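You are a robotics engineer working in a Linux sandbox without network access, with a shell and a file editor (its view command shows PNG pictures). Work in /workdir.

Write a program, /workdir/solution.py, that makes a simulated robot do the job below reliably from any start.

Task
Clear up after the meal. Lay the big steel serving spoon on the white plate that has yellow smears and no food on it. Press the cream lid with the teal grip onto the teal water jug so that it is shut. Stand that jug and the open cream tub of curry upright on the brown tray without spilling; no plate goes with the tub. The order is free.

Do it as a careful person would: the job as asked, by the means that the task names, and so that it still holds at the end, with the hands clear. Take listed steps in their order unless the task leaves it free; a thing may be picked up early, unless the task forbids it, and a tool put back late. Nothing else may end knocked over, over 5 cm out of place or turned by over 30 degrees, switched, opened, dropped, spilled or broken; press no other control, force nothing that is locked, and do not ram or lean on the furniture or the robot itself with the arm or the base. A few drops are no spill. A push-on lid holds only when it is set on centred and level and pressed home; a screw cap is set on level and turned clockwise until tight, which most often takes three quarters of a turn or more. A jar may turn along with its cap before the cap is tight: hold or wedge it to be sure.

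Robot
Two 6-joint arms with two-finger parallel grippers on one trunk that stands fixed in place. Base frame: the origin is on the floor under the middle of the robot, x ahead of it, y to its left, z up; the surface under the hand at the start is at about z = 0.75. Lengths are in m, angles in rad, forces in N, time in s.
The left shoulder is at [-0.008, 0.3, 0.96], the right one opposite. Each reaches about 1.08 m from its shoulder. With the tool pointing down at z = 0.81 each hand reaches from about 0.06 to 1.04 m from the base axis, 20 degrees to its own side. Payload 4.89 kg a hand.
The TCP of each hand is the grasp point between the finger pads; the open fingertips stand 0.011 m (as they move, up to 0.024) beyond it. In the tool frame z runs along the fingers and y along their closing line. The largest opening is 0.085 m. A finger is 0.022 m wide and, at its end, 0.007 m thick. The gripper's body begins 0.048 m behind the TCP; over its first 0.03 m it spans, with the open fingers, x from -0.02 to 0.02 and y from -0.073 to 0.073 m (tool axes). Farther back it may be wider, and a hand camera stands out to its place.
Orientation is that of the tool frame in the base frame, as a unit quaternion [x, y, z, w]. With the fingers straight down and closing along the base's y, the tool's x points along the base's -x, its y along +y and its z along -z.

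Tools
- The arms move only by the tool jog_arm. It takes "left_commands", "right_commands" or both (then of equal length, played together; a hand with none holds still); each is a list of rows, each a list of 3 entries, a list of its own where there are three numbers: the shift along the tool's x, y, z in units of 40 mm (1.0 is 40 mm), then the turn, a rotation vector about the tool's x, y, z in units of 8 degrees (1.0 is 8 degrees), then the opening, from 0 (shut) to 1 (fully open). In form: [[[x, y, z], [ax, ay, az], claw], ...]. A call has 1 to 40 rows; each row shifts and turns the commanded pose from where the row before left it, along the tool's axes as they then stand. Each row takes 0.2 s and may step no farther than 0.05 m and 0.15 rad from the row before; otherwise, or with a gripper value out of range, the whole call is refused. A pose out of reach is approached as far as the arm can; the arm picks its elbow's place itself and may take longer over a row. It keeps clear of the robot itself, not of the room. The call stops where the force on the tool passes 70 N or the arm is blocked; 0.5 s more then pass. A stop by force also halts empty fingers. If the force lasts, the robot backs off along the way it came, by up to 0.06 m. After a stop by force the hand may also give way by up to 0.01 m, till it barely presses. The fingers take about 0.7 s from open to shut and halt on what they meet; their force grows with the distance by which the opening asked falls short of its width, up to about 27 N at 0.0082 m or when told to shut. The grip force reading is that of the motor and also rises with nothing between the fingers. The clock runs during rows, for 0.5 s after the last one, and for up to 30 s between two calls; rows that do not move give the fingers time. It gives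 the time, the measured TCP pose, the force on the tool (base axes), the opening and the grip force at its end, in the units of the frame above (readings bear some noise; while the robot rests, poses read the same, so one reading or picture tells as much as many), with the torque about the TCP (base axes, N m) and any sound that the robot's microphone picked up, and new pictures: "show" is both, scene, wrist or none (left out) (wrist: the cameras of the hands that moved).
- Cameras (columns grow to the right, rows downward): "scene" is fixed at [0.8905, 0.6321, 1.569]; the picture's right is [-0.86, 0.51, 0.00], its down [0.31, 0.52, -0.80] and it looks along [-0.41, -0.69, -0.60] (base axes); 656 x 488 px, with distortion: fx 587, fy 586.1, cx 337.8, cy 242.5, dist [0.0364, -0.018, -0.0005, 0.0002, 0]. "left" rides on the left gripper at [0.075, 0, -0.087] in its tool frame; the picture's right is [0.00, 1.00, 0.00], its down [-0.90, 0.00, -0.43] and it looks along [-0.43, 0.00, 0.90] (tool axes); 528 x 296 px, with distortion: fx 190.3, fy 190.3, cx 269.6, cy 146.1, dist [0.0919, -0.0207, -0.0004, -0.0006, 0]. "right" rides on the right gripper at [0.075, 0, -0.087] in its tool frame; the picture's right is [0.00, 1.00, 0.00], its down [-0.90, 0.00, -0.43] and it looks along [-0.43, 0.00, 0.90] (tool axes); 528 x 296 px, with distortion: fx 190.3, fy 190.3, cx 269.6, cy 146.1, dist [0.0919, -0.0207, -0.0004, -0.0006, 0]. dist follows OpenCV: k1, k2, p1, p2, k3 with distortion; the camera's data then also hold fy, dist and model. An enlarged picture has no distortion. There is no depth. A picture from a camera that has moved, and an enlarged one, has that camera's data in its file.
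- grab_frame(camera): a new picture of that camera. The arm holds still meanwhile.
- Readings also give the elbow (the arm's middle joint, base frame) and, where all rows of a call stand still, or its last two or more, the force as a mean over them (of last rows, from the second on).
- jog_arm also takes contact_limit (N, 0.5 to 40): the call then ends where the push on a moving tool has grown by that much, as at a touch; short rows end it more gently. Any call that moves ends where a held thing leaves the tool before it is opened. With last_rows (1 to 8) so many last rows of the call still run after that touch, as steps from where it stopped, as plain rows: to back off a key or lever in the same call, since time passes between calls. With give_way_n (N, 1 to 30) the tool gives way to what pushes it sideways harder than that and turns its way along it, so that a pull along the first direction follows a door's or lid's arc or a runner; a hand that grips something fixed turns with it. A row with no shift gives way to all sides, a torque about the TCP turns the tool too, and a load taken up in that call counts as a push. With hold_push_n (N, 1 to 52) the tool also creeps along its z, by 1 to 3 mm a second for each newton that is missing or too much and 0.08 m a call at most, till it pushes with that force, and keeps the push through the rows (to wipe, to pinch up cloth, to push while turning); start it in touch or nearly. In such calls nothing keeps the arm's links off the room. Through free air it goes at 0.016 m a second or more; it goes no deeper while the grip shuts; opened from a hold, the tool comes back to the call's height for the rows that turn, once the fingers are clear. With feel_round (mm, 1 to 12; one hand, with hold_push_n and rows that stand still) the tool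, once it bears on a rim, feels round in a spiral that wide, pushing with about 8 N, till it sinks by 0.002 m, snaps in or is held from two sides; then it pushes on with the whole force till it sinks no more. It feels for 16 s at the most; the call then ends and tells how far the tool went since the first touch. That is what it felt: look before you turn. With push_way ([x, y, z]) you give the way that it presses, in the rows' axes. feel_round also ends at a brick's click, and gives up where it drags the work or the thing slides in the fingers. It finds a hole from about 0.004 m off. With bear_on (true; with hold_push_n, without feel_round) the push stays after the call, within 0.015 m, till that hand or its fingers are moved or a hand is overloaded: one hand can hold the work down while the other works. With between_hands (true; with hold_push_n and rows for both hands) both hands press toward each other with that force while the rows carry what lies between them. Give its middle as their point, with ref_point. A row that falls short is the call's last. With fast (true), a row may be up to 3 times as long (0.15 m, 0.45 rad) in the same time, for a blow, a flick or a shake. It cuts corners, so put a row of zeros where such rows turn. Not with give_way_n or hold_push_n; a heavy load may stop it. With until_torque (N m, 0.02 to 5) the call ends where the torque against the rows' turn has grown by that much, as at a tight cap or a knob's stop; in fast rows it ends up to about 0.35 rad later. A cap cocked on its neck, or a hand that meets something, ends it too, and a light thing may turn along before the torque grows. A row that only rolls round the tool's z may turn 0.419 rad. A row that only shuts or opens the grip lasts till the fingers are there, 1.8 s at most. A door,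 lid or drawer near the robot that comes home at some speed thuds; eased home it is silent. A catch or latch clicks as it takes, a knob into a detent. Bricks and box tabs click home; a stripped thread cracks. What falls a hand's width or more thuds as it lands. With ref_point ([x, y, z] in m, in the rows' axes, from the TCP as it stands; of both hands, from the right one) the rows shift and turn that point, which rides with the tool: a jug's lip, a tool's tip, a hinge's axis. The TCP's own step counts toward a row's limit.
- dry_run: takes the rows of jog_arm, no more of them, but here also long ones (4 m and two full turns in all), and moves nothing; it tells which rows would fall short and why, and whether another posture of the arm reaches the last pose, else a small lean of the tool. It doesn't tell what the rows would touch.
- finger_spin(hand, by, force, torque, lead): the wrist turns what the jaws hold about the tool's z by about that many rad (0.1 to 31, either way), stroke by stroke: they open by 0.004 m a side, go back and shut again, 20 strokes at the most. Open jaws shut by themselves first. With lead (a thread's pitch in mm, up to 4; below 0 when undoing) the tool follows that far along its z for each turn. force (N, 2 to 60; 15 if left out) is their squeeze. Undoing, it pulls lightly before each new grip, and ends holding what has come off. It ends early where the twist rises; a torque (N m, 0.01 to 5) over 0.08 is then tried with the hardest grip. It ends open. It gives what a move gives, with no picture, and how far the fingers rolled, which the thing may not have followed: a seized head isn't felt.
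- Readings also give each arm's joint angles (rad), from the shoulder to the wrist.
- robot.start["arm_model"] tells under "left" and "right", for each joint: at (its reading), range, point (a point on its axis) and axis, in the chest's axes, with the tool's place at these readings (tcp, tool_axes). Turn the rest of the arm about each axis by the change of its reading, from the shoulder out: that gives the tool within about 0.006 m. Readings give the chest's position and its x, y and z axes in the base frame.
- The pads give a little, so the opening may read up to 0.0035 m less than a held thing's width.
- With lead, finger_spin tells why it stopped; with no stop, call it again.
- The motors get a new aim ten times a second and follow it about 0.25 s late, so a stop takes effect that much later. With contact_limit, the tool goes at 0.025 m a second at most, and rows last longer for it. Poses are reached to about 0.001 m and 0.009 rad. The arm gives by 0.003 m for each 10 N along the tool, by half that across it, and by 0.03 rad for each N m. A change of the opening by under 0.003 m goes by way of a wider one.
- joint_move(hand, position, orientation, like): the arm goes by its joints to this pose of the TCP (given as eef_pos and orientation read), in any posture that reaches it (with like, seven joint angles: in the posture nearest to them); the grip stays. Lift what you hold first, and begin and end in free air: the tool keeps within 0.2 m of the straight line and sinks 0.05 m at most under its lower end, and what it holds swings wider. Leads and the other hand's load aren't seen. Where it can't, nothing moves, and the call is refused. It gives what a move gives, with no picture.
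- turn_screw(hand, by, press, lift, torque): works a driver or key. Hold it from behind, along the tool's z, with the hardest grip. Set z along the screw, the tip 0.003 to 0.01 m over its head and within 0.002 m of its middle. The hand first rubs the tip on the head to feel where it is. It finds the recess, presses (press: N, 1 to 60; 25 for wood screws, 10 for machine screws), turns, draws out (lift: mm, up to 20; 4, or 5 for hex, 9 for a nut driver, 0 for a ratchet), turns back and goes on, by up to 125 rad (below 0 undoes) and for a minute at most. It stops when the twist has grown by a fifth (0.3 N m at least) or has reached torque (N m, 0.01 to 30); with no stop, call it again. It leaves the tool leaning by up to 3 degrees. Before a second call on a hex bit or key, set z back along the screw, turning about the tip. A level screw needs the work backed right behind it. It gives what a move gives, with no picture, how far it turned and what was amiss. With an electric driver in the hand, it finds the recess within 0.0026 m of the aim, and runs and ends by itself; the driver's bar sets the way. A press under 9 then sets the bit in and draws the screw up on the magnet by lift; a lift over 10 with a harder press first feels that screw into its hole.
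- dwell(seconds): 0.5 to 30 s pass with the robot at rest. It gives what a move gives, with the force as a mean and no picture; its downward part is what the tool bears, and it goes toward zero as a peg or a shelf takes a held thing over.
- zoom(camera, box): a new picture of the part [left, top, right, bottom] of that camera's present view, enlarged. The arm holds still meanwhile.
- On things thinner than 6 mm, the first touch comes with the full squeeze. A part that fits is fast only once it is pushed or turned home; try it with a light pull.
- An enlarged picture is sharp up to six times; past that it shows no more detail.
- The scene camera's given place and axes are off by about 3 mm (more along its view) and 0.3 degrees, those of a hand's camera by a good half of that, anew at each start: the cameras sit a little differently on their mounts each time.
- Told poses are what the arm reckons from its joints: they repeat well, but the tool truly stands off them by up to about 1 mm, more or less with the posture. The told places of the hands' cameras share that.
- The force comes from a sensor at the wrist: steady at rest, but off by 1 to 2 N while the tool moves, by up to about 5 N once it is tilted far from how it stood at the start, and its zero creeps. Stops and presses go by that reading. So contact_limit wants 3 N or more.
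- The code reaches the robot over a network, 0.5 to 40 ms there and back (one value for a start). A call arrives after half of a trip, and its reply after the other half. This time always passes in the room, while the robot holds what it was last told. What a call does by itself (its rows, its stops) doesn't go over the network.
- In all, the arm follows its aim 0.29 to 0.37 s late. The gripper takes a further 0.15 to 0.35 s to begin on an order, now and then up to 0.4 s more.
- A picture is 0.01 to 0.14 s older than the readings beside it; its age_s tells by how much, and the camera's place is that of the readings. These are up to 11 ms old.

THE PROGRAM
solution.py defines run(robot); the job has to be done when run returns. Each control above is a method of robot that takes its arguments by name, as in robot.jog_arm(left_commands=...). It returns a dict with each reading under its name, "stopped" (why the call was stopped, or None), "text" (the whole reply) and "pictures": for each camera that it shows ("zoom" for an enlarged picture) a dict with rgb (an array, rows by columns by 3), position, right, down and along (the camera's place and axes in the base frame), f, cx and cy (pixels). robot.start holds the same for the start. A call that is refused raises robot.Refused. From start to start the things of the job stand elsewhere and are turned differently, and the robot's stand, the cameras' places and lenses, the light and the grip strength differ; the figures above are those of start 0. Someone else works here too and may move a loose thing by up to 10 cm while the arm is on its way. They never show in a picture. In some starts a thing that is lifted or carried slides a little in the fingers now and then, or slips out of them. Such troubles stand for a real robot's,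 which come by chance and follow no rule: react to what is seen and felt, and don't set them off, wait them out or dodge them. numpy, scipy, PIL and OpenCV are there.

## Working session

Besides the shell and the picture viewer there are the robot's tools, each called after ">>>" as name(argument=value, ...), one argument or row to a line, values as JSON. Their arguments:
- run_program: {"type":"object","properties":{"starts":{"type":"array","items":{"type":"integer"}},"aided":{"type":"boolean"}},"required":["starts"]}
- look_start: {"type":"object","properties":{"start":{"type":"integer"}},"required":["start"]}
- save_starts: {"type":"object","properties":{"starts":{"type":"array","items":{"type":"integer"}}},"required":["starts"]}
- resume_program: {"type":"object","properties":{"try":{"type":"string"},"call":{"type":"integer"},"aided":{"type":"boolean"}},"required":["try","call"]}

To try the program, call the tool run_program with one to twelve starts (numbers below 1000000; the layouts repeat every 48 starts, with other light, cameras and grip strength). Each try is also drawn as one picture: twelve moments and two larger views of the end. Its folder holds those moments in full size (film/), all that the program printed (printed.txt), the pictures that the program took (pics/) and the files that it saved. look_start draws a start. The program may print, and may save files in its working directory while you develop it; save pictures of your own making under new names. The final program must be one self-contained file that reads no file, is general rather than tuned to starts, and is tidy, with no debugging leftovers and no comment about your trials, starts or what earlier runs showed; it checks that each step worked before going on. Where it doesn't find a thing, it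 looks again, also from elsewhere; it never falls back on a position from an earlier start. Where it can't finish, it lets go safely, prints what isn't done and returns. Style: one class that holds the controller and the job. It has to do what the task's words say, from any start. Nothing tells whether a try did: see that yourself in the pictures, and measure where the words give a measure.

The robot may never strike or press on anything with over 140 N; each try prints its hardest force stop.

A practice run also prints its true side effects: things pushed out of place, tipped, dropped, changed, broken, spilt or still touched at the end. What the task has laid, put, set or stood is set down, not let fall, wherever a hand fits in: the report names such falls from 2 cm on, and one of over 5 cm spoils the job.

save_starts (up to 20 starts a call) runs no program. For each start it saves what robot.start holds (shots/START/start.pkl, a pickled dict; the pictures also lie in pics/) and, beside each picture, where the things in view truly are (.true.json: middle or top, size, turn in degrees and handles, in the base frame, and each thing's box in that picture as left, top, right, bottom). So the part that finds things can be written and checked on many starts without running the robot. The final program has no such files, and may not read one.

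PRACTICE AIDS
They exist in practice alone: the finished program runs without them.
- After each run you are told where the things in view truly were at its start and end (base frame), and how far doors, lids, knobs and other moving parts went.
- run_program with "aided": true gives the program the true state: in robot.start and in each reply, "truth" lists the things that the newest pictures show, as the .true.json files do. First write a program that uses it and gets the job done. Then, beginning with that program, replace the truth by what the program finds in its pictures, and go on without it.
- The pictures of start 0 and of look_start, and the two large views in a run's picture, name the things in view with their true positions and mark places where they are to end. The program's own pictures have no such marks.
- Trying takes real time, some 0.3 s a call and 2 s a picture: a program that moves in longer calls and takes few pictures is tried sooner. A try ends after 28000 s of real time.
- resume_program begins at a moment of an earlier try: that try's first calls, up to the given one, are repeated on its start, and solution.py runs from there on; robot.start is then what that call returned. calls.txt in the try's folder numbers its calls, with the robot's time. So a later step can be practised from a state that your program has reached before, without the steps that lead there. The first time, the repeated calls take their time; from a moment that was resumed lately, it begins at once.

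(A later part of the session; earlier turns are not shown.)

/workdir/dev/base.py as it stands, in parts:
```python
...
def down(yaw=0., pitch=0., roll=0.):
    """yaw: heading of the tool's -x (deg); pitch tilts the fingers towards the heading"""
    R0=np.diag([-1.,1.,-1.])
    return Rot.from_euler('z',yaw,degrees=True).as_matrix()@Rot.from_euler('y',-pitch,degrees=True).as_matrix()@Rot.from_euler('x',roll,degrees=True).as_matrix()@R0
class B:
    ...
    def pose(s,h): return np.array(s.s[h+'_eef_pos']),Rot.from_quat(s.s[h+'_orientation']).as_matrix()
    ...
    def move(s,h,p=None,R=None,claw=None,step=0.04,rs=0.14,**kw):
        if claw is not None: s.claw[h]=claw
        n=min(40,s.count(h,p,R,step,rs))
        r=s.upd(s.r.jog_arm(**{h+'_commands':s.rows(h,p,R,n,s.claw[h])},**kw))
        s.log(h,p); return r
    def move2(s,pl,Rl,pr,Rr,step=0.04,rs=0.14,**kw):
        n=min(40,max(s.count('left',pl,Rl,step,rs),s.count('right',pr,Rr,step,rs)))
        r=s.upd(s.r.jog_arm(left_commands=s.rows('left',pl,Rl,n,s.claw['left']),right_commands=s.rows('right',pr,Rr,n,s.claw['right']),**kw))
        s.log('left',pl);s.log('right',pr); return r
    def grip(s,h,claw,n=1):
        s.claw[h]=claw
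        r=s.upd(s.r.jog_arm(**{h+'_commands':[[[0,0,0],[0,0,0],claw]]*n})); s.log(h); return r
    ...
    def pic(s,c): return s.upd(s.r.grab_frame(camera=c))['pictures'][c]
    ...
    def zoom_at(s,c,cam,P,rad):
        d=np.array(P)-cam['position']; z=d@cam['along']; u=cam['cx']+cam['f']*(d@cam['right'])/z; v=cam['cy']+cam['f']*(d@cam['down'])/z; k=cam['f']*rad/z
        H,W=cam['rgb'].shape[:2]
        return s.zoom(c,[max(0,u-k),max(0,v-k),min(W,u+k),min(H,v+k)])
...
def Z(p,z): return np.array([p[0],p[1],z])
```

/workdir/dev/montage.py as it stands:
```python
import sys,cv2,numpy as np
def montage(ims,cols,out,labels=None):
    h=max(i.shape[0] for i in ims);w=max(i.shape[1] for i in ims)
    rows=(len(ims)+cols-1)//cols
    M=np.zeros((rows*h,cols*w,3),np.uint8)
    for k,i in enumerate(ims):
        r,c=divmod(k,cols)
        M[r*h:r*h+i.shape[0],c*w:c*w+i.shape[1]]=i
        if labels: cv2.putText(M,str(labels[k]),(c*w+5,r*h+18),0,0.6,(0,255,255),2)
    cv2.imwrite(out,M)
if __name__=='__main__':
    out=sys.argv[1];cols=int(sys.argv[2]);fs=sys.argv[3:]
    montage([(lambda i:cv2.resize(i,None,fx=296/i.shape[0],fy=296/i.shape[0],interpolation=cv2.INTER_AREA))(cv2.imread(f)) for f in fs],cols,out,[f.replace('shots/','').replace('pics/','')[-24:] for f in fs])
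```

```bash
cd /workdir; cut -c1-330 runs/005_start2/printed.txt | sed 's/ stop=None//; s/ \[\]$//; s/err=None //; s/right //'; cd runs/005_start2/pics; python3 /workdir/dev/montage.py /workdir/view/a.png 4 $(ls *.png | grep -v 000_ | grep -v scene)
```

```text
TUB
[-0.2566 -0.2004 -0.9455]
[ 0.  -0.1 -0.2] t=3.3 left pos=[0.3988, 0.5508, 1.1995] err=[-0.0012  0.0008 -0.0005] F=[0.2, 0.3, 0.0] M=[-0.04, 0.02, 0.01] w=0.0853 gf=0.0
[-51.8  -0.2  -0.3] t=3.3 pos=[0.7495, -0.2947, 1.1013] err=[0.0005 0.0003 0.0013] F=[-0.7, 0.3, -0.2] M=[-0.06, -0.11, 0.0] w=0.0853 gf=0.1
[-51.8  -0.1   0.1] t=4.8 pos=[0.7489, -0.2945, 0.9496] err=[-0.0001  0.0005 -0.0004] F=[-0.1, 0.5, 0.7] M=[-0.07, -0.04, 0.01] w=0.0853 gf=0.1
[-52.   -0.1 -19.2] t=6.7 pos=[0.8114, -0.2467, 0.8785] err=[ 0.0005 -0.0001 -0.0002] F=[-0.3, 2.0, 0.4] M=[-0.27, -0.03, 0.08] w=0.0343 gf=0.0
[-52.   -0.1 -19.2] t=9.8 pos=[0.7957, -0.2585, 0.8223] err=[0.0002 0.0002 0.0003] F=[-0.3, 1.2, 0.4] M=[-0.15, -0.03, 0.07] w=0.0343 gf=0.0
[-52.1  -0.1 -18.9] t=11.0 pos=[0.7956, -0.2585, 0.8216] F=[-0.1, 2.1, 0.6] M=[-0.1, -0.14, 0.04] w=0.0027 gf=38.7
[-52.   -0.1 -18.9] t=12.0 pos=[0.7956, -0.2586, 0.8216] F=[-0.7, 1.6, 0.6] M=[-0.05, -0.21, 0.04] w=0.0027 gf=38.7
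[-52.   -0.  -19.2] t=14.9 pos=[0.796, -0.2589, 0.8752] err=[ 0.0005 -0.0002  0.0002] F=[-0.5, 1.3, -3.1] M=[-0.1, -0.14, 0.04] w=0.0027 gf=38.7
[-52.   -0.  -19.2] t=15.9 pos=[0.7961, -0.2588, 0.8751] F=[-0.4, 1.1, -3.4] M=[-0.08, -0.12, 0.03] w=0.0027 gf=38.7
{'name': 'food tub', 'centre': [0.746, -0.297, 0.842], 'size': [0.136, 0.127, 0.066], 'yaw': -52.0, 'tilt': 0, 'foot_top_z': [0.809, 0.876]}
[ 20.    0.  -18.7] t=20.8 pos=[0.7193, -0.1003, 0.8759] err=[-0.0007 -0.0003  0.0009] F=[-0.5, 0.2, -1.8] M=[0.19, -0.03, 0.04] w=0.0027 gf=38.2
[ 90.1   0.1 -18.8] t=26.0 pos=[0.5608, 0.1834, 0.8751] err=[0.0008 0.0004 0.0001] F=[-0.2, 0.2, -2.9] M=[-0.04, 0.08, -0.02] w=0.0027 gf=38.4
[ 89.9   0.1 -19. ] t=27.0 pos=[0.5609, 0.1833, 0.8753] F=[0.1, 0.0, -2.7] M=[0.0, 0.15, -0.01] w=0.0027 gf=38.8
[ 89.9   0.1 -19. ] t=31.8 pos=[0.5605, 0.1838, 0.8205] err=[0.0005 0.0008 0.0105] F=[0.5, 0.3, -2.5] M=[0.0, 0.14, 0.01] w=0.0027 gf=39.0 stop=stopped in row 21 (right hand): the force on the tool changed by as much as was asked; the
[ 89.9   0.1 -19. ] t=32.8 pos=[0.5606, 0.1838, 0.8205] F=[0.2, 0.0, -3.2] M=[0.03, 0.12, 0.0] w=0.0027 gf=38.6
[ 89.9   0.1 -19. ] t=34.2 pos=[0.5602, 0.1837, 0.8206] F=[-0.2, -0.6, -0.6] M=[0.1, -0.08, 0.03] w=0.034 gf=0.1
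[ 89.9   0.1 -19. ] t=35.2 pos=[0.5602, 0.1836, 0.8205] F=[0.1, -0.4, -0.7] M=[0.08, -0.05, 0.03] w=0.034 gf=0.0
[ 89.9   0.1 -19. ] t=36.3 pos=[0.5378, 0.1834, 0.886] err=[ 0.0004 -0.0002 -0.0007] F=[0.5, 0.0, -0.7] M=[0.04, -0.02, 0.0] w=0.034 gf=0.0
[ 89.9   0.1 -19. ] t=37.3 pos=[0.5374, 0.1835, 0.8864] F=[0.4, 0.0, -1.5] M=[0.0, -0.07, -0.02] w=0.034 gf=0.1
[30.  -0.2 -0.1] t=39.6 pos=[0.5598, 0.1828, 1.0998] err=[-0.0002 -0.0002 -0.0002] F=[-0.6, 1.1, -0.2] M=[-0.15, -0.09, -0.03] w=0.034 gf=0.0
JUG
[30.  0.  0.] t=42.6 pos=[0.4658, -0.2609, 1.1008] err=[-0.0008 -0.0004  0.0008] F=[0.7, 0.4, -1.0] M=[-0.08, 0.12, 0.0] w=0.0853 gf=0.1
[28.   0.2 -2.1] t=44.6 pos=[0.4326, -0.1955, 1.0099] err=[ 0.0002  0.0005 -0.0001] F=[-0.3, 0.2, -0.2] M=[-0.06, -0.04, -0.01] w=0.0432 gf=0.2
[28.   0.2 -2.1] t=47.4 pos=[0.4327, -0.1963, 0.9551] err=[ 0.0003 -0.0003  0.0001] F=[-0.6, 0.5, 0.1] M=[-0.06, -0.09, 0.0] w=0.0432 gf=0.0
[28.1  0.1 -1.9] t=49.1 pos=[0.4329, -0.1965, 0.9551] F=[1.4, -0.6, 0.0] M=[0.09, 0.08, 0.02] w=0.0048 gf=40.8
[28.1  0.1 -1.8] t=50.1 pos=[0.4329, -0.1965, 0.9551] F=[1.3, -0.4, 0.0] M=[0.1, 0.06, 0.02] w=0.0048 gf=40.9
[27.9 -0.  -1.9] t=52.8 pos=[0.432, -0.1949, 1.0049] err=[-0.0004  0.0011 -0.0001] F=[0.4, 0.7, -9.5] M=[0.4, 0.31, -0.01] w=0.0048 gf=40.8
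[27.9 -0.  -1.9] t=53.8 pos=[0.432, -0.1949, 1.0049] F=[0.2, 0.6, -9.3] M=[0.43, 0.27, -0.01] w=0.0048 gf=40.4
[27.8 -0.1 -1.6] t=60.6 pos=[0.405, 0.2679, 1.0043] err=[ 0.0003  0.0004 -0.0007] F=[-0.4, 0.3, -8.8] M=[0.49, 0.19, 0.0] w=0.0048 gf=40.2
[27.8  0.  -2.1] t=61.6 pos=[0.4048, 0.2677, 1.0044] F=[0.7, 0.5, -8.6] M=[0.45, 0.39, -0.02] w=0.0048 gf=40.6
{'name': 'water jug', 'centre': [0.431, 0.2, 0.902], 'size': [0.229, 0.15, 0.218], 'yaw': 25.0, 'tilt': 0, 'foot_top_z': [0.792, 1.012], 'handles': [[0.332, 0.153, 0.933]]}
[27.8  0.2 -2.2] t=65.5 pos=[0.4054, 0.2673, 0.965] err=[ 0.0007 -0.0002  0.025 ] F=[0.2, 1.1, -7.9] M=[0.4, 0.34, -0.02] w=0.0048 gf=40.9 stop=stopped in row 17 (right hand): the force on the tool changed by as much as was asked; the
[27.8  0.1 -2.3] t=66.5 pos=[0.4045, 0.2674, 0.9654] F=[0.4, 0.6, -8.7] M=[0.44, 0.31, -0.01] w=0.0048 gf=40.9
[27.8  0.1 -2.3] t=68.0 pos=[0.4045, 0.2674, 0.9655] F=[0.2, 0.1, 0.1] M=[-0.02, 0.02, 0.02] w=0.0428 gf=0.0
[27.8  0.1 -2.3] t=69.0 pos=[0.4045, 0.2674, 0.9654] F=[0.1, 0.6, 0.1] M=[-0.09, 0.0, 0.01] w=0.0428 gf=0.1
[27.8  0.1 -2.2] t=70.2 pos=[0.4053, 0.2667, 1.0797] err=[ 0.0006 -0.0008 -0.0003] F=[-0.3, 1.4, -1.2] M=[-0.23, -0.05, 0.0] w=0.0428 gf=0.1
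[27.8  0.1 -2.3] t=71.2 pos=[0.4054, 0.2667, 1.0796] F=[-0.8, 1.6, -1.1] M=[-0.24, -0.12, -0.01] w=0.0428 gf=0.0
LID
[-90.1   0.2  -0. ] t=74.9 pos=[0.4703, -0.0393, 1.0799] err=[ 0.0003  0.0002 -0.0001] F=[0.3, 1.5, -1.4] M=[-0.24, 0.03, 0.0] w=0.0853 gf=0.1
[-89.9  -0.2  -0. ] t=76.6 pos=[0.4689, -0.0393, 0.8797] err=[-0.0011  0.0002 -0.0003] F=[-0.5, 0.9, 0.0] M=[-0.11, -0.09, 0.01] w=0.0853 gf=0.1
[-89.8   0.4   0.1] t=78.3 pos=[0.4702, -0.0396, 0.8198] err=[ 0.0002 -0.0001 -0.0002] F=[0.9, 0.2, -0.6] M=[-0.03, 0.1, -0.02] w=0.0337 gf=0.0
[-89.9  -0.2  -0. ] t=82.1 pos=[0.4699, -0.0395, 0.7786] err=[-0.0001  0.      0.0086] F=[-0.3, 0.4, 0.3] M=[-0.08, -0.02, 0.0] w=0.0337 gf=0.2 stop=stopped in row 17 (right hand): the force on the tool changed by as much as was asked; the
[-89.9  -0.1   0.1] t=83.1 pos=[0.4699, -0.0395, 0.7787] F=[0.0, 0.6, 0.0] M=[-0.1, -0.01, -0.01] w=0.0337 gf=0.1
[-89.9  -0.1   0.1] t=84.0 pos=[0.4698, -0.0394, 0.7817] err=[-0.0001  0.0001  0.    ] F=[0.0, 0.9, -1.1] M=[-0.12, 0.01, -0.02] w=0.0337 gf=0.1
[-90.   -0.2  -0.1] t=85.5 pos=[0.4699, -0.0393, 0.7818] F=[0.1, 0.5, -1.2] M=[-0.12, -0.01, -0.02] w=0.0082 gf=42.5
[-90.   -0.2  -0.1] t=86.5 pos=[0.4699, -0.0393, 0.7818] F=[0.2, 0.4, -1.1] M=[-0.1, -0.01, -0.02] w=0.0082 gf=43.0
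[-89.9  -0.1  -0.1] t=89.9 pos=[0.4703, -0.0403, 1.0502] err=[ 0.0003 -0.0008  0.0002] F=[0.5, 1.2, -2.1] M=[-0.19, 0.06, -0.01] w=0.0082 gf=42.5
[-89.9  -0.2  -0. ] t=90.9 pos=[0.4704, -0.0402, 1.0502] F=[-0.1, 0.8, -2.2] M=[-0.13, -0.02, -0.02] w=0.0082 gf=42.4
{'name': 'water jug', 'centre': [0.431, 0.2, 0.863], 'size': [0.229, 0.15, 0.218], 'yaw': 25.0, 'tilt': 0, 'foot_top_z': [0.754, 0.972], 'handles': [[0.332, 0.153, 0.894]]}
[24.8 -0.2  0.4] t=94.7 pos=[0.4381, 0.2037, 1.0311] err=[0.0003 0.0005 0.0011] F=[-0.1, 0.7, -1.6] M=[-0.1, -0.04, 0.0] w=0.0082 gf=43.2
[24.8  0.2  0. ] t=95.6 pos=[0.4378, 0.2028, 1.0109] err=[ 0.     -0.0004  0.0011] F=[1.0, 0.6, -1.2] M=[-0.09, 0.14, 0.03] w=0.0082 gf=43.1
[24.8 -0.4  0.3] t=98.1 pos=[0.4386, 0.2033, 0.9979] err=[0.0008 0.0001 0.0261] F=[0.3, 0.4, 0.0] M=[-0.02, -0.01, -0.01] w=0.0082 gf=42.5 stop=stopped in row 10 (right hand): the force on the tool changed by as much as was asked; the
[24.8 -0.1 -0. ] t=99.1 pos=[0.4376, 0.2032, 0.9982] F=[0.8, 1.0, 0.6] M=[-0.04, -0.08, -0.01] w=0.0082 gf=42.9
[24.8 -0.2  0.1] t=100.8 pos=[0.438, 0.2033, 0.9967] F=[-0.1, -1.4, 5.2] M=[0.04, -0.06, -0.03] w=0.0082 gf=42.8 ['heard: snap']
['time: 100.8', "joints allow a turn about the tool's z of: [2.618, -3.316]", 'heard: snap']
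[24.8 -0.4  0.1] t=102.4 pos=[0.4381, 0.2033, 0.9967] F=[-1.2, -1.9, 14.6] M=[-0.06, -0.04, -0.04] w=0.0082 gf=42.9
['time: 102.4', "joints allow a turn about the tool's z of: [2.618, -3.316]"]
[24.8 -0.4  0.1] t=104.1 pos=[0.4382, 0.2035, 0.9967] F=[-2.0, -2.7, 24.5] M=[-0.18, 0.08, -0.02] w=0.0082 gf=43.0
['time: 104.1', "joints allow a turn about the tool's z of: [2.618, -3.316]"]
[24.8 -0.4  0.1] t=105.7 pos=[0.4381, 0.2035, 0.9966] F=[0.0, -2.7, 34.4] M=[-0.19, 0.2, -0.03] w=0.0082 gf=43.0
['time: 105.7', "joints allow a turn about the tool's z of: [2.618, -3.316]"]
[24.8 -0.8  0.3] t=107.4 pos=[0.4381, 0.2034, 0.9965] F=[-1.9, -1.8, 43.6] M=[-0.09, 0.08, -0.03] w=0.0082 gf=43.1
['time: 107.4', "joints allow a turn about the tool's z of: [2.618, -3.316]"]
[24.8 -0.8  0.3] t=110.1 pos=[0.4382, 0.2034, 0.9966] F=[0.2, 0.8, -1.7] M=[-0.13, 0.01, -0.01] w=0.0428 gf=0.1
[25.2  0.2  0. ] t=111.4 pos=[0.4384, 0.2037, 1.0763] err=[ 0.0006  0.0005 -0.0237] F=[0.5, 0.4, -1.2] M=[-0.09, 0.05, -0.03] w=0.0428 gf=0.2
{'name': 'jug lid', 'centre': [0.454, 0.21, 0.974], 'size': [0.182, 0.149, 0.029], 'yaw': 21.0, 'tilt': 0, 'foot_top_z': [0.959, 0.988]}
SPOON
[54.9 -0.1 -0.1] t=114.3 pos=[0.7166, -0.1068, 1.1021] err=[-0.0004  0.0002  0.0021] F=[-0.2, 0.9, -1.1] M=[-0.16, -0.04, 0.02] w=0.0853 gf=0.1
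[54.8  0.1 -0.1] t=115.9 pos=[0.7177, -0.1074, 0.9205] err=[ 0.0007 -0.0004  0.0005] F=[0.1, 0.5, -0.2] M=[-0.07, 0.02, 0.01] w=0.0853 gf=0.1
[-34.7  -0.3  -0. ] t=119.0 pos=[0.7163, -0.1071, 0.9202] err=[-0.0007 -0.0001  0.0002] F=[0.4, 0.7, -0.1] M=[-0.1, 0.07, 0.01] w=0.0853 gf=0.1
[54.8 -0.1  0.1] t=122.1 pos=[0.7168, -0.1065, 0.8397] err=[-0.0002  0.0005 -0.0003] F=[0.0, 0.8, -0.1] M=[-0.14, -0.03, 0.0] w=0.0296 gf=0.0
[55.2 -0.1  0.1] t=125.8 pos=[0.7172, -0.1064, 0.7949] err=[ 0.0002  0.0006 -0.0001] F=[1.0, 0.8, -0.3] M=[-0.12, 0.12, -0.01] w=0.0296 gf=0.0
[55.2 -0.1  0.1] t=127.2 pos=[0.7172, -0.1064, 0.7948] F=[1.0, 1.3, -0.3] M=[-0.19, 0.12, 0.0] w=0.0105 gf=42.3
[55.2 -0.1  0.1] t=128.2 pos=[0.7172, -0.1064, 0.7948] F=[1.1, 1.0, 0.2] M=[-0.14, 0.12, -0.01] w=0.0105 gf=42.6
[55.2 -0.1  0.1] t=130.4 pos=[0.7171, -0.1074, 0.8396] err=[ 0.0001 -0.0004 -0.0004] F=[-0.1, 1.1, -1.0] M=[-0.18, -0.02, -0.03] w=0.0 gf=34.6 stop=stopped in row 5 (right hand): the held thing left the tool; the commanded pose is now the
[55.2 -0.1  0.1] t=131.4 pos=[0.717, -0.1074, 0.8395] F=[-0.1, 1.1, -0.8] M=[-0.17, -0.02, -0.02] w=0.0 gf=34.5
{'name': 'serving spoon', 'centre': [0.717, -0.109, 0.78], 'size': [0.208, 0.055, 0.011], 'yaw': -125.0, 'tilt': 7, 'foot_top_z': [0.767, 0.793]}
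[55.2 -0.1 -0.1] t=136.5 pos=[0.2958, -0.1679, 0.8403] err=[-0.0002 -0.0009  0.0003] F=[0.9, 0.6, -1.3] M=[-0.09, 0.14, -0.01] w=0.0 gf=34.8
[54.7 -0.1  0.1] t=143.3 pos=[0.2959, -0.1675, 0.7812] err=[-0.0001 -0.0005  0.0012] F=[0.1, 1.4, -0.1] M=[-0.22, 0.0, 0.0] w=0.0 gf=34.6
[54.7 -0.1  0.1] t=144.3 pos=[0.2959, -0.1675, 0.7811] F=[0.3, 1.4, -0.2] M=[-0.21, 0.02, 0.01] w=0.0 gf=34.5
[54.7 -0.1  0.1] t=145.8 pos=[0.2959, -0.1675, 0.7811] F=[0.3, 1.4, 0.1] M=[-0.21, 0.04, 0.0] w=0.0299 gf=0.1
[54.7 -0.1  0.1] t=147.5 pos=[0.2953, -0.1674, 0.9502] err=[-0.0007 -0.0004  0.0002] F=[-0.3, 1.4, -1.5] M=[-0.21, -0.05, -0.03] w=0.0299 gf=0.1
{'name': 'serving spoon', 'centre': [0.717, -0.109, 0.78], 'size': [0.208, 0.055, 0.011], 'yaw': -125.0, 'tilt': 7, 'foot_top_z': [0.767, 0.793]}
```

View /workdir/view/a.png

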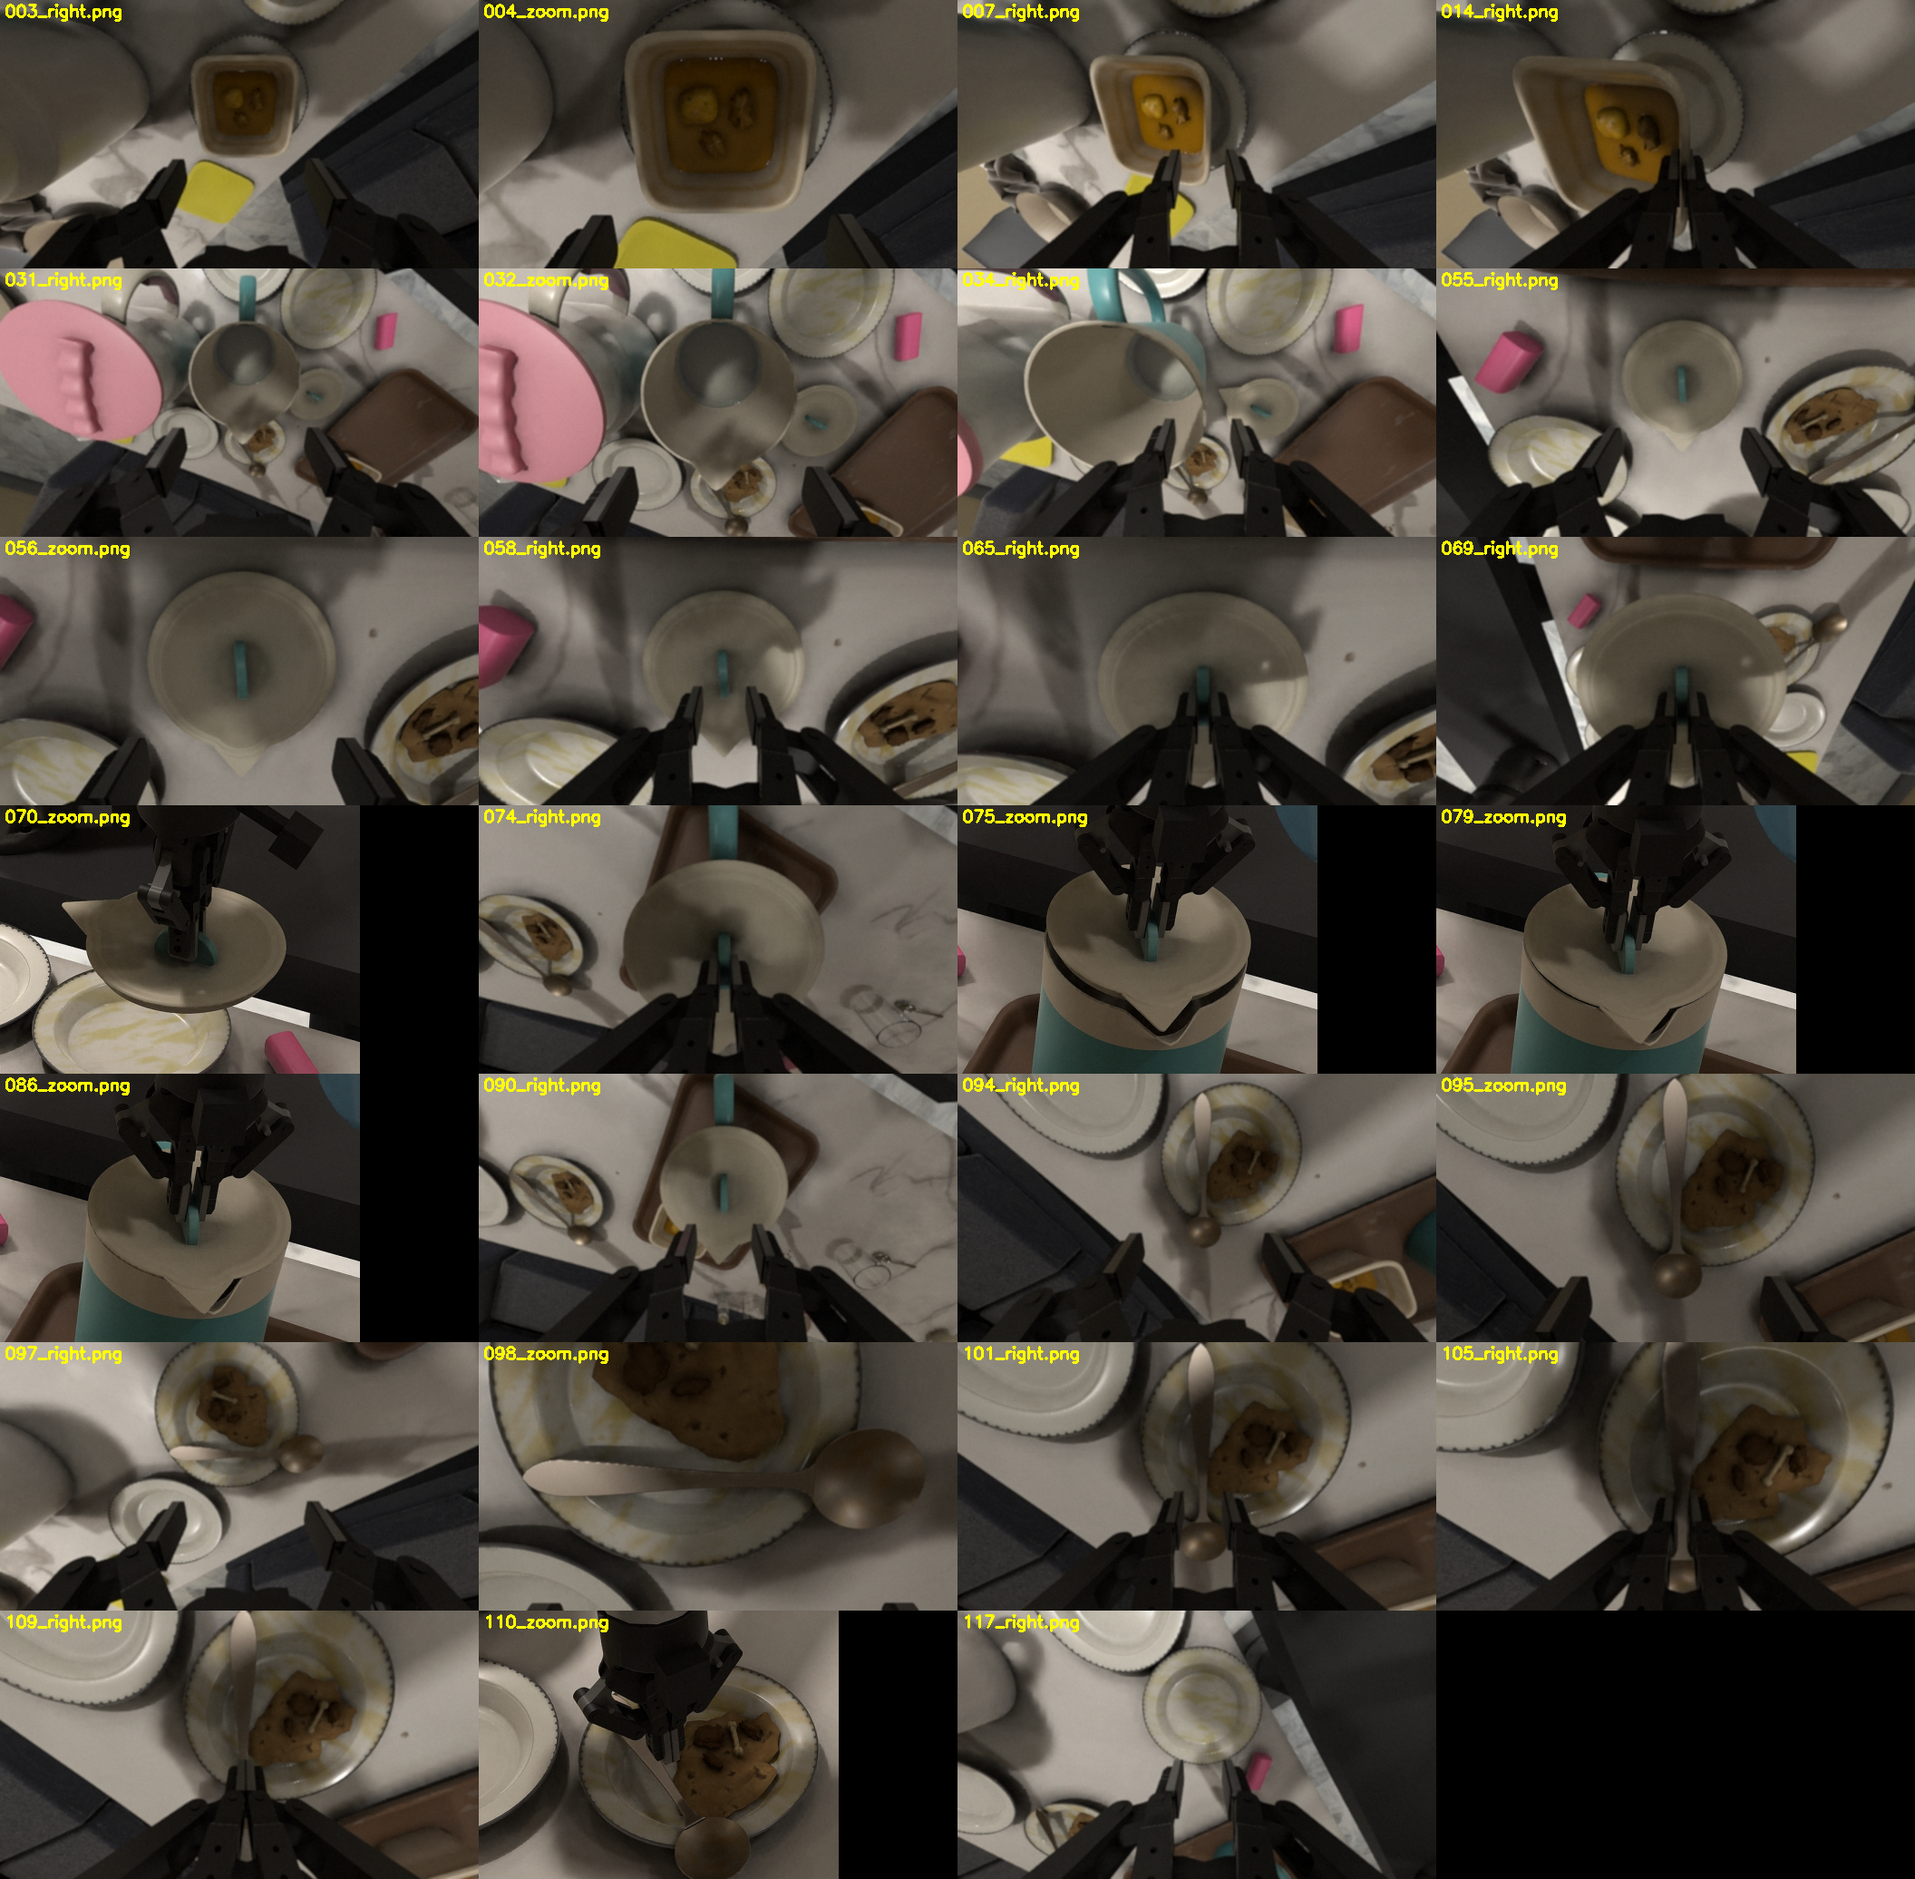

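```bash
cd /workdir && cat > dev/geo.py <<'E'
import json,cv2,numpy as np,sys
sys.path.insert(0,'/workdir/dev')
from montage import montage
def load(p):
    c=json.load(open(p.replace('.png','.json')))
    c={k:(np.array(v) if isinstance(v,list) else v) for k,v in c.items()}
    c['rgb']=cv2.imread(p)[...,::-1].copy(); return c
def proj(c,P):
    d=P-c['position']; z=d@c['along']; x=d@c['right']/z; y=d@c['down']/z
    k=c.get('dist',np.zeros(5)); r2=x*x+y*y; s=1+k[0]*r2+k[1]*r2**2+k[4]*r2**3
    xd=x*s+2*k[2]*x*y+k[3]*(r2+2*x*x); yd=y*s+k[2]*(r2+2*y*y)+2*k[3]*x*y
    return np.stack([c['cx']+c['f']*xd,c['cy']+c.get('fy',c['f'])*yd],-1)
def top(c,cen,yaw,z,hx,hy,res=0.0004,gain=1.6,grid=True):
    a=np.radians(yaw); u=np.array([np.cos(a),np.sin(a),0]); v=np.array([-np.sin(a),np.cos(a),0])
    xs=np.arange(-hx,hx,res); ys=np.arange(hy,-hy,-res)
    P=np.array([cen[0],cen[1],z])+xs[None,:,None]*u+ys[:,None,None]*v
    m=proj(c,P).astype(np.float32)
    im=cv2.remap(c['rgb'],m[...,0],m[...,1],cv2.INTER_CUBIC)[...,::-1]
    im=np.clip(im*gain,0,255).astype(np.uint8).copy()
    if grid:
        for i in range(-int(hx*100),int(hx*100)+1):
            for j in range(-int(hy*100),int(hy*100)+1):
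                cv2.circle(im,(int(round((i/100+hx)/res)),int(round((hy-j/100)/res))),2 if i%5==0 and j%5==0 else 0,(0,0,255),-1)
    return im
if __name__=='__main__':
    r='runs/005_start2/pics/'
    ims=[top(load(r+'004_zoom.png'),(0.749,-0.295),-52,0.819,0.13,0.09),
    top(load(r+'032_zoom.png'),(0.46,-0.264),28,0.968,0.13,0.09),
    top(load(r+'056_zoom.png'),(0.47,-0.056),-90,0.761,0.13,0.09),
    top(load(r+'098_zoom.png'),(0.717,-0.107),55,0.781,0.13,0.09),
    top(load(r+'095_zoom.png'),(0.717,-0.107),55,0.781,0.13,0.09),
    top(load(r+'117_right.png'),(0.296,-0.167),0,0.777,0.13,0.09+0.01)]
    montage(ims,3,'view/a.png')
E
python3 dev/geo.py
```

```text
(no output)
```

View /workdir/view/a.png

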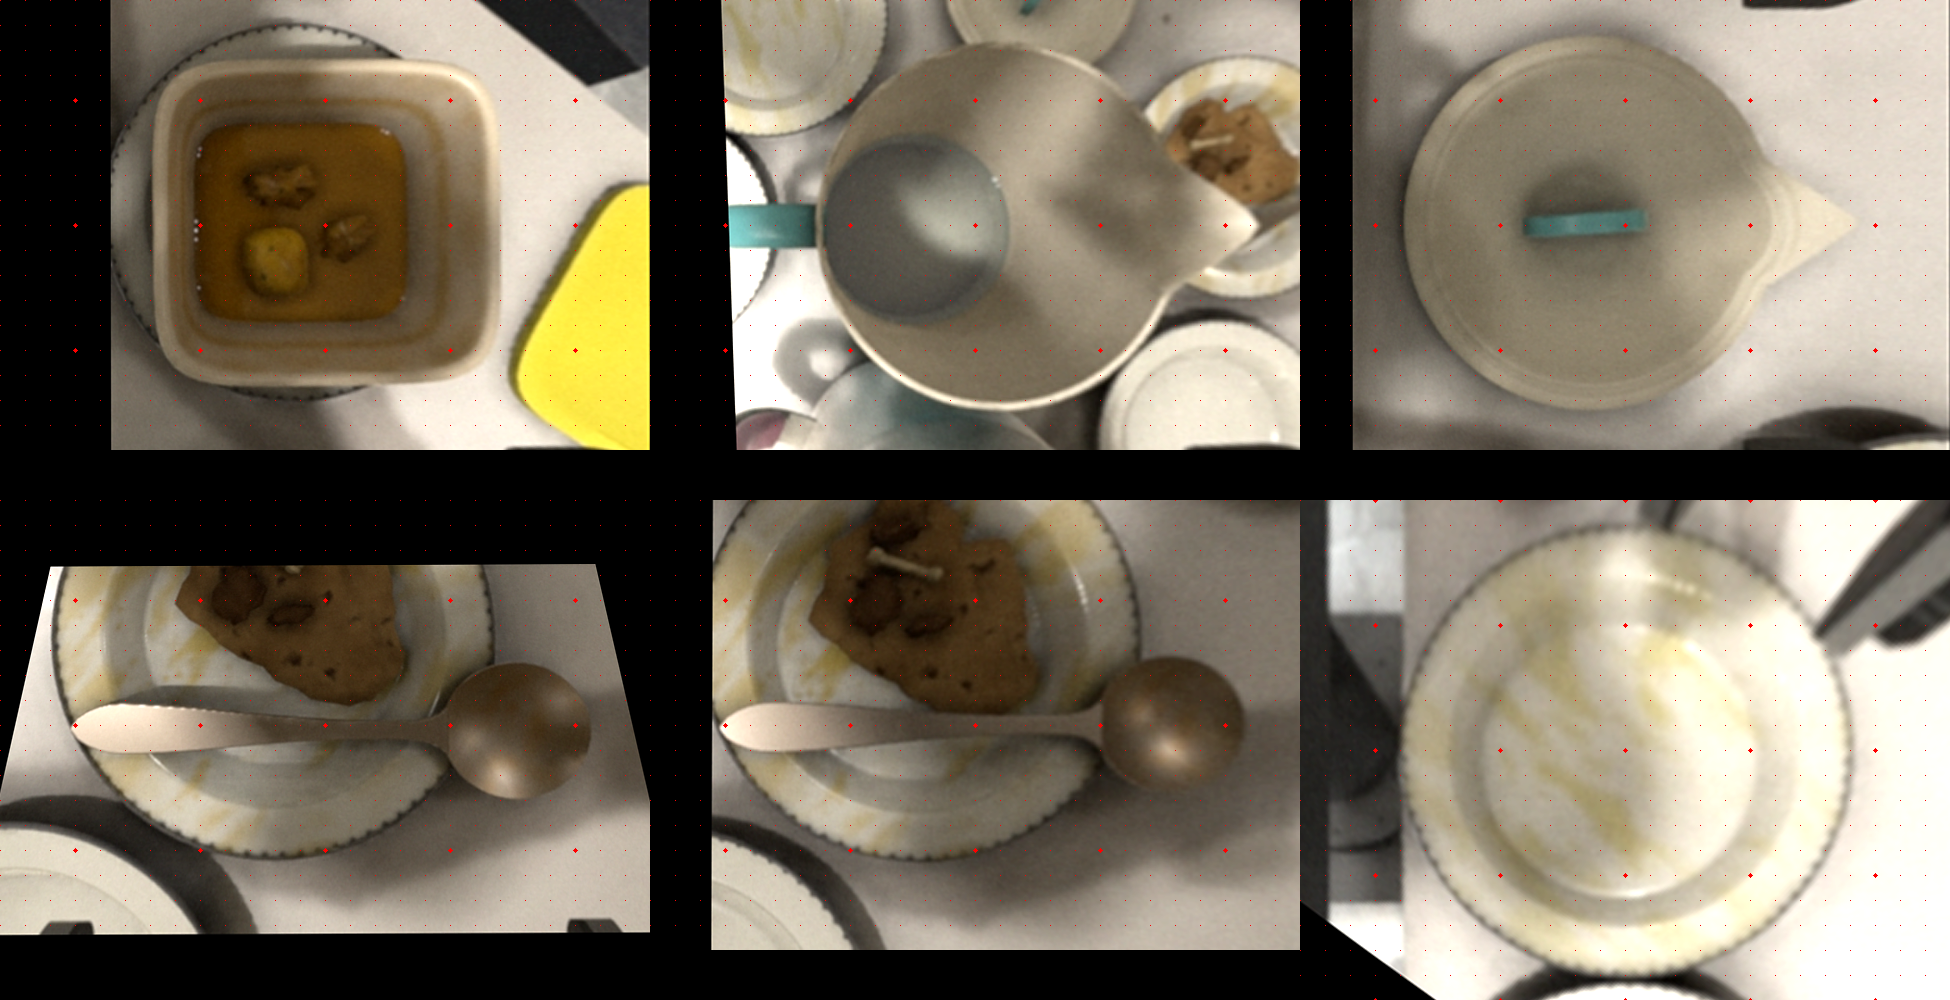

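```bash
cd /workdir && cat dev/base.py > solution.py; cat >> solution.py <<'E'
import pickle
class C(B):
    held=None; data=[]; rel=None
    def log(s,h,p=None):
        r=s.s
        hs=[l for l in r['text'].split('\n') if 'heard' in l]
        if (r['stopped'] and 'as was asked' not in r['stopped']) or hs: print('  !',r['time'],r[h+'_eef_pos'],r[h+'_gripper_width'],str(r['stopped'])[:70],hs)
        if p is not None and not r['stopped'] and np.linalg.norm(np.array(r[h+'_eef_pos'])-p)>0.004: print('  err',r['time'],np.array(r[h+'_eef_pos'])-p)
    def upd(s,r):
        old=dict(s.truth); B.upd(s,r)
        for k,t in s.truth.items():
            if k[0]==s.held and k[1] not in(0.241,0.162):
                if t is old.get(k): continue
                p,R=s.pose('right'); rel=np.r_[R.T@(np.array(t['centre'])-p),t['tilt']/1000]
                if s.rel is None or np.abs(rel-s.rel).max()>0.002: print('  held',s.s['time'],k[0],rel,s.s['right_gripper_width'],s.s['right_gripper_force'],s.s['right_eef_pos']); s.rel=rel
            elif k in old and np.linalg.norm(np.array(t['centre'])-old[k]['centre'])>0.006 and 'piece' not in k[0]:
                print('  MOVED',s.s['time'],k,old[k]['centre'],old[k].get('yaw'),'->',t['centre'],t.get('yaw'),t.get('tilt'),'tcp',s.s['right_eef_pos'])
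        return r
    def shot(s,tag,c,P=None,rad=None):
        k=s.pic(c); s.data.append((tag,c,k,dict(s.truth),{a:v for a,v in s.s.items() if a.startswith('right')}))
        if P is not None: s.data.append((tag+'_z',c,s.zoom_at(c,k,P,rad),dict(s.truth),s.data[-1][-1]))
    def hold(s,n): s.held=n; s.rel=None
def run(robot):
    b=C(robot); b.data=[]
    try: job(b,robot)
    finally: pickle.dump(b.data,open('data.pkl','wb'))
def job(b,robot):
    h='right'
    b.move2([0.35,0.5,1.3],down(-40),[0.5,-0.15,1.25],down(0,-15))
    b.shot('survey',h); b.shot('left','left'); b.shot('scene','scene')
    def approach(tag,name,size,off,z,zz,hd,rad):
        for i in range(3):
            T=b.T(name,size); c=np.array(T['centre'])+off*d(T['yaw'])
            if i==0: b.move(h,Z(c,1.1),down(T['yaw']+hd),claw=1)
            b.move(h,Z(c,z),down(T['yaw']+hd)); b.shot(tag,h,Z(c,zz),rad)
            if np.linalg.norm(np.array(b.T(name,size)['centre'])-T['centre'])<0.004: return T,c
    print('TUB')
    T,c=approach('tub','food tub',None,0,0.97,0.82,0,0.1)
    a=T['yaw']+90; g=Z(c+0.059*d(a),0.822); R=down(a-90,0,-19)
    b.move(h,g-0.05*R[:,2],R,claw=0.4); b.shot('tub_pre',h)
    b.move(h,g,contact_limit=8); b.grip(h,0); b.hold('food tub')
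    b.move(h,Z(g,0.875),R,step=0.01)
    Y=np.array(b.T('canteen tray')['centre'])
    b.move(h,[0.72,-0.1,0.875],down(20,0,-19),step=0.02,rs=0.08)
    a=190; q=Y+[0.1,-0.04,0]+0.059*d(a); R=down(a-90,0,-19)
    b.move(h,Z(q,0.875),R,step=0.02,rs=0.08); b.shot('tub_held',h); b.shot('tub_held','scene'); b.shot('tub_held','left')
    b.move(h,Z(q,0.81),R,step=0.003,contact_limit=4)
    b.grip(h,0.4); b.hold(None)
    b.move(h,b.pose(h)[0]-0.07*R[:,2]); b.move(h,Z(q,1.1),down(30)); b.shot('after_tub','scene')
    print('JUG')
    J,ax=approach('jug','water jug',0.229,0.011,1.1,0.968,0,0.13)
    a=J['yaw']+90; g=ax+0.073*d(a); R=down(a-90,0,-2)
    b.move(h,Z(g,1.01),R,claw=0.5); b.shot('jug_pre',h)
    b.move(h,Z(g,0.955),contact_limit=8); b.grip(h,0); b.hold('water jug')
    b.move(h,Z(g,1.005),R,step=0.01)
    Y=np.array(b.T('canteen tray')['centre'])
    q=Y+[-0.08,-0.02,0]+0.073*d(a)
    b.move(h,Z((q+g)/2,1.005),step=0.02);b.move(h,Z(q,1.005),step=0.02); b.shot('jug_held',h); b.shot('jug_held','scene')
    b.move(h,Z(q,0.94),step=0.003,contact_limit=9)
    b.grip(h,0.5); b.hold(None); b.move(h,Z(q,1.1))
    J,ax=approach('jug2','water jug',0.229,0.011,1.1,0.972,0,0.13); b.shot('after_jug','scene')
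    print('LID')
    L,c=approach('lid','jug lid',0.182,-0.0155,0.9,0.76,4,0.12); R=down(L['yaw']+4)
    b.move(h,Z(c,0.82),R,claw=0.4); b.shot('lid_pre',h)
    b.move(h,Z(c,0.7815),R,contact_limit=4); b.grip(h,0); b.hold('jug lid')
    b.move(h,Z(c,1.05),R,step=0.03)
    R=down(J['yaw']+4)
    b.move(h,Z(ax,1.05),R,step=0.03); b.shot('lid_held',h); b.shot('lid_held','scene'); b.shot('lid_held','left')
    if b.s['right_gripper_width']>0.004:
        b.move(h,Z(ax,1.01),R); b.move(h,Z(ax,0.99),R,step=0.002,contact_limit=4)
        r=b.upd(robot.jog_arm(right_commands=[[[0,0,0],[0,0,0],0]]*5,hold_push_n=20)); b.log(h)
        b.grip(h,0.5); b.hold(None); b.move(h,Z(ax,1.1),claw=1); b.move(h,Z(ax,1.1)); b.shot('shut',h,Z(ax,0.975),0.13)
    b.hold(None)
    print('SPOON')
    b.move(h,[0.5,-0.15,1.2],down(0,-15),claw=1); b.shot('survey2',h)
    Pl,P=approach('plate','curry plate',None,0,1.0,0.777,50,0.12); b.move(h,Z(P,1.1))
    for i in range(3):
        S,c=approach('spoon','serving spoon',None,0,0.93,0.78,180,0.13); R=down(S['yaw']+180); c=c-0.01*d(S['yaw'])
        b.move(h,Z(c,0.83),R,claw=0.33); b.shot('spoon_pre',h)
        b.move(h,Z(c,0.795),R,step=0.003,contact_limit=4); print('  z',b.pose(h)[0][2]); b.grip(h,0); b.hold('serving spoon')
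        b.move(h,Z(c,0.83),R,step=0.01)
        if b.s['right_gripper_width']>0.001: break
        b.hold(None)
    q=P+0.03*d(0); R=down(179.)
    q=P-0.03*d(120); R=down(120,-7)
    b.move(h,Z(q,0.83),R,step=0.03); b.shot('spoon_held',h); b.shot('spoon_held','scene')
    b.move(h,Z(q,0.78),R,step=0.002,contact_limit=3); print('  z',b.pose(h)[0][2])
    b.grip(h,0.33); b.hold(None)
    b.move(h,Z(q,0.95),down(120)); b.grip(h,1); b.shot('spoon_done',h,Z(P,0.77),0.14); print(b.T('serving spoon'),P)
E
```

```text
(no output)
```

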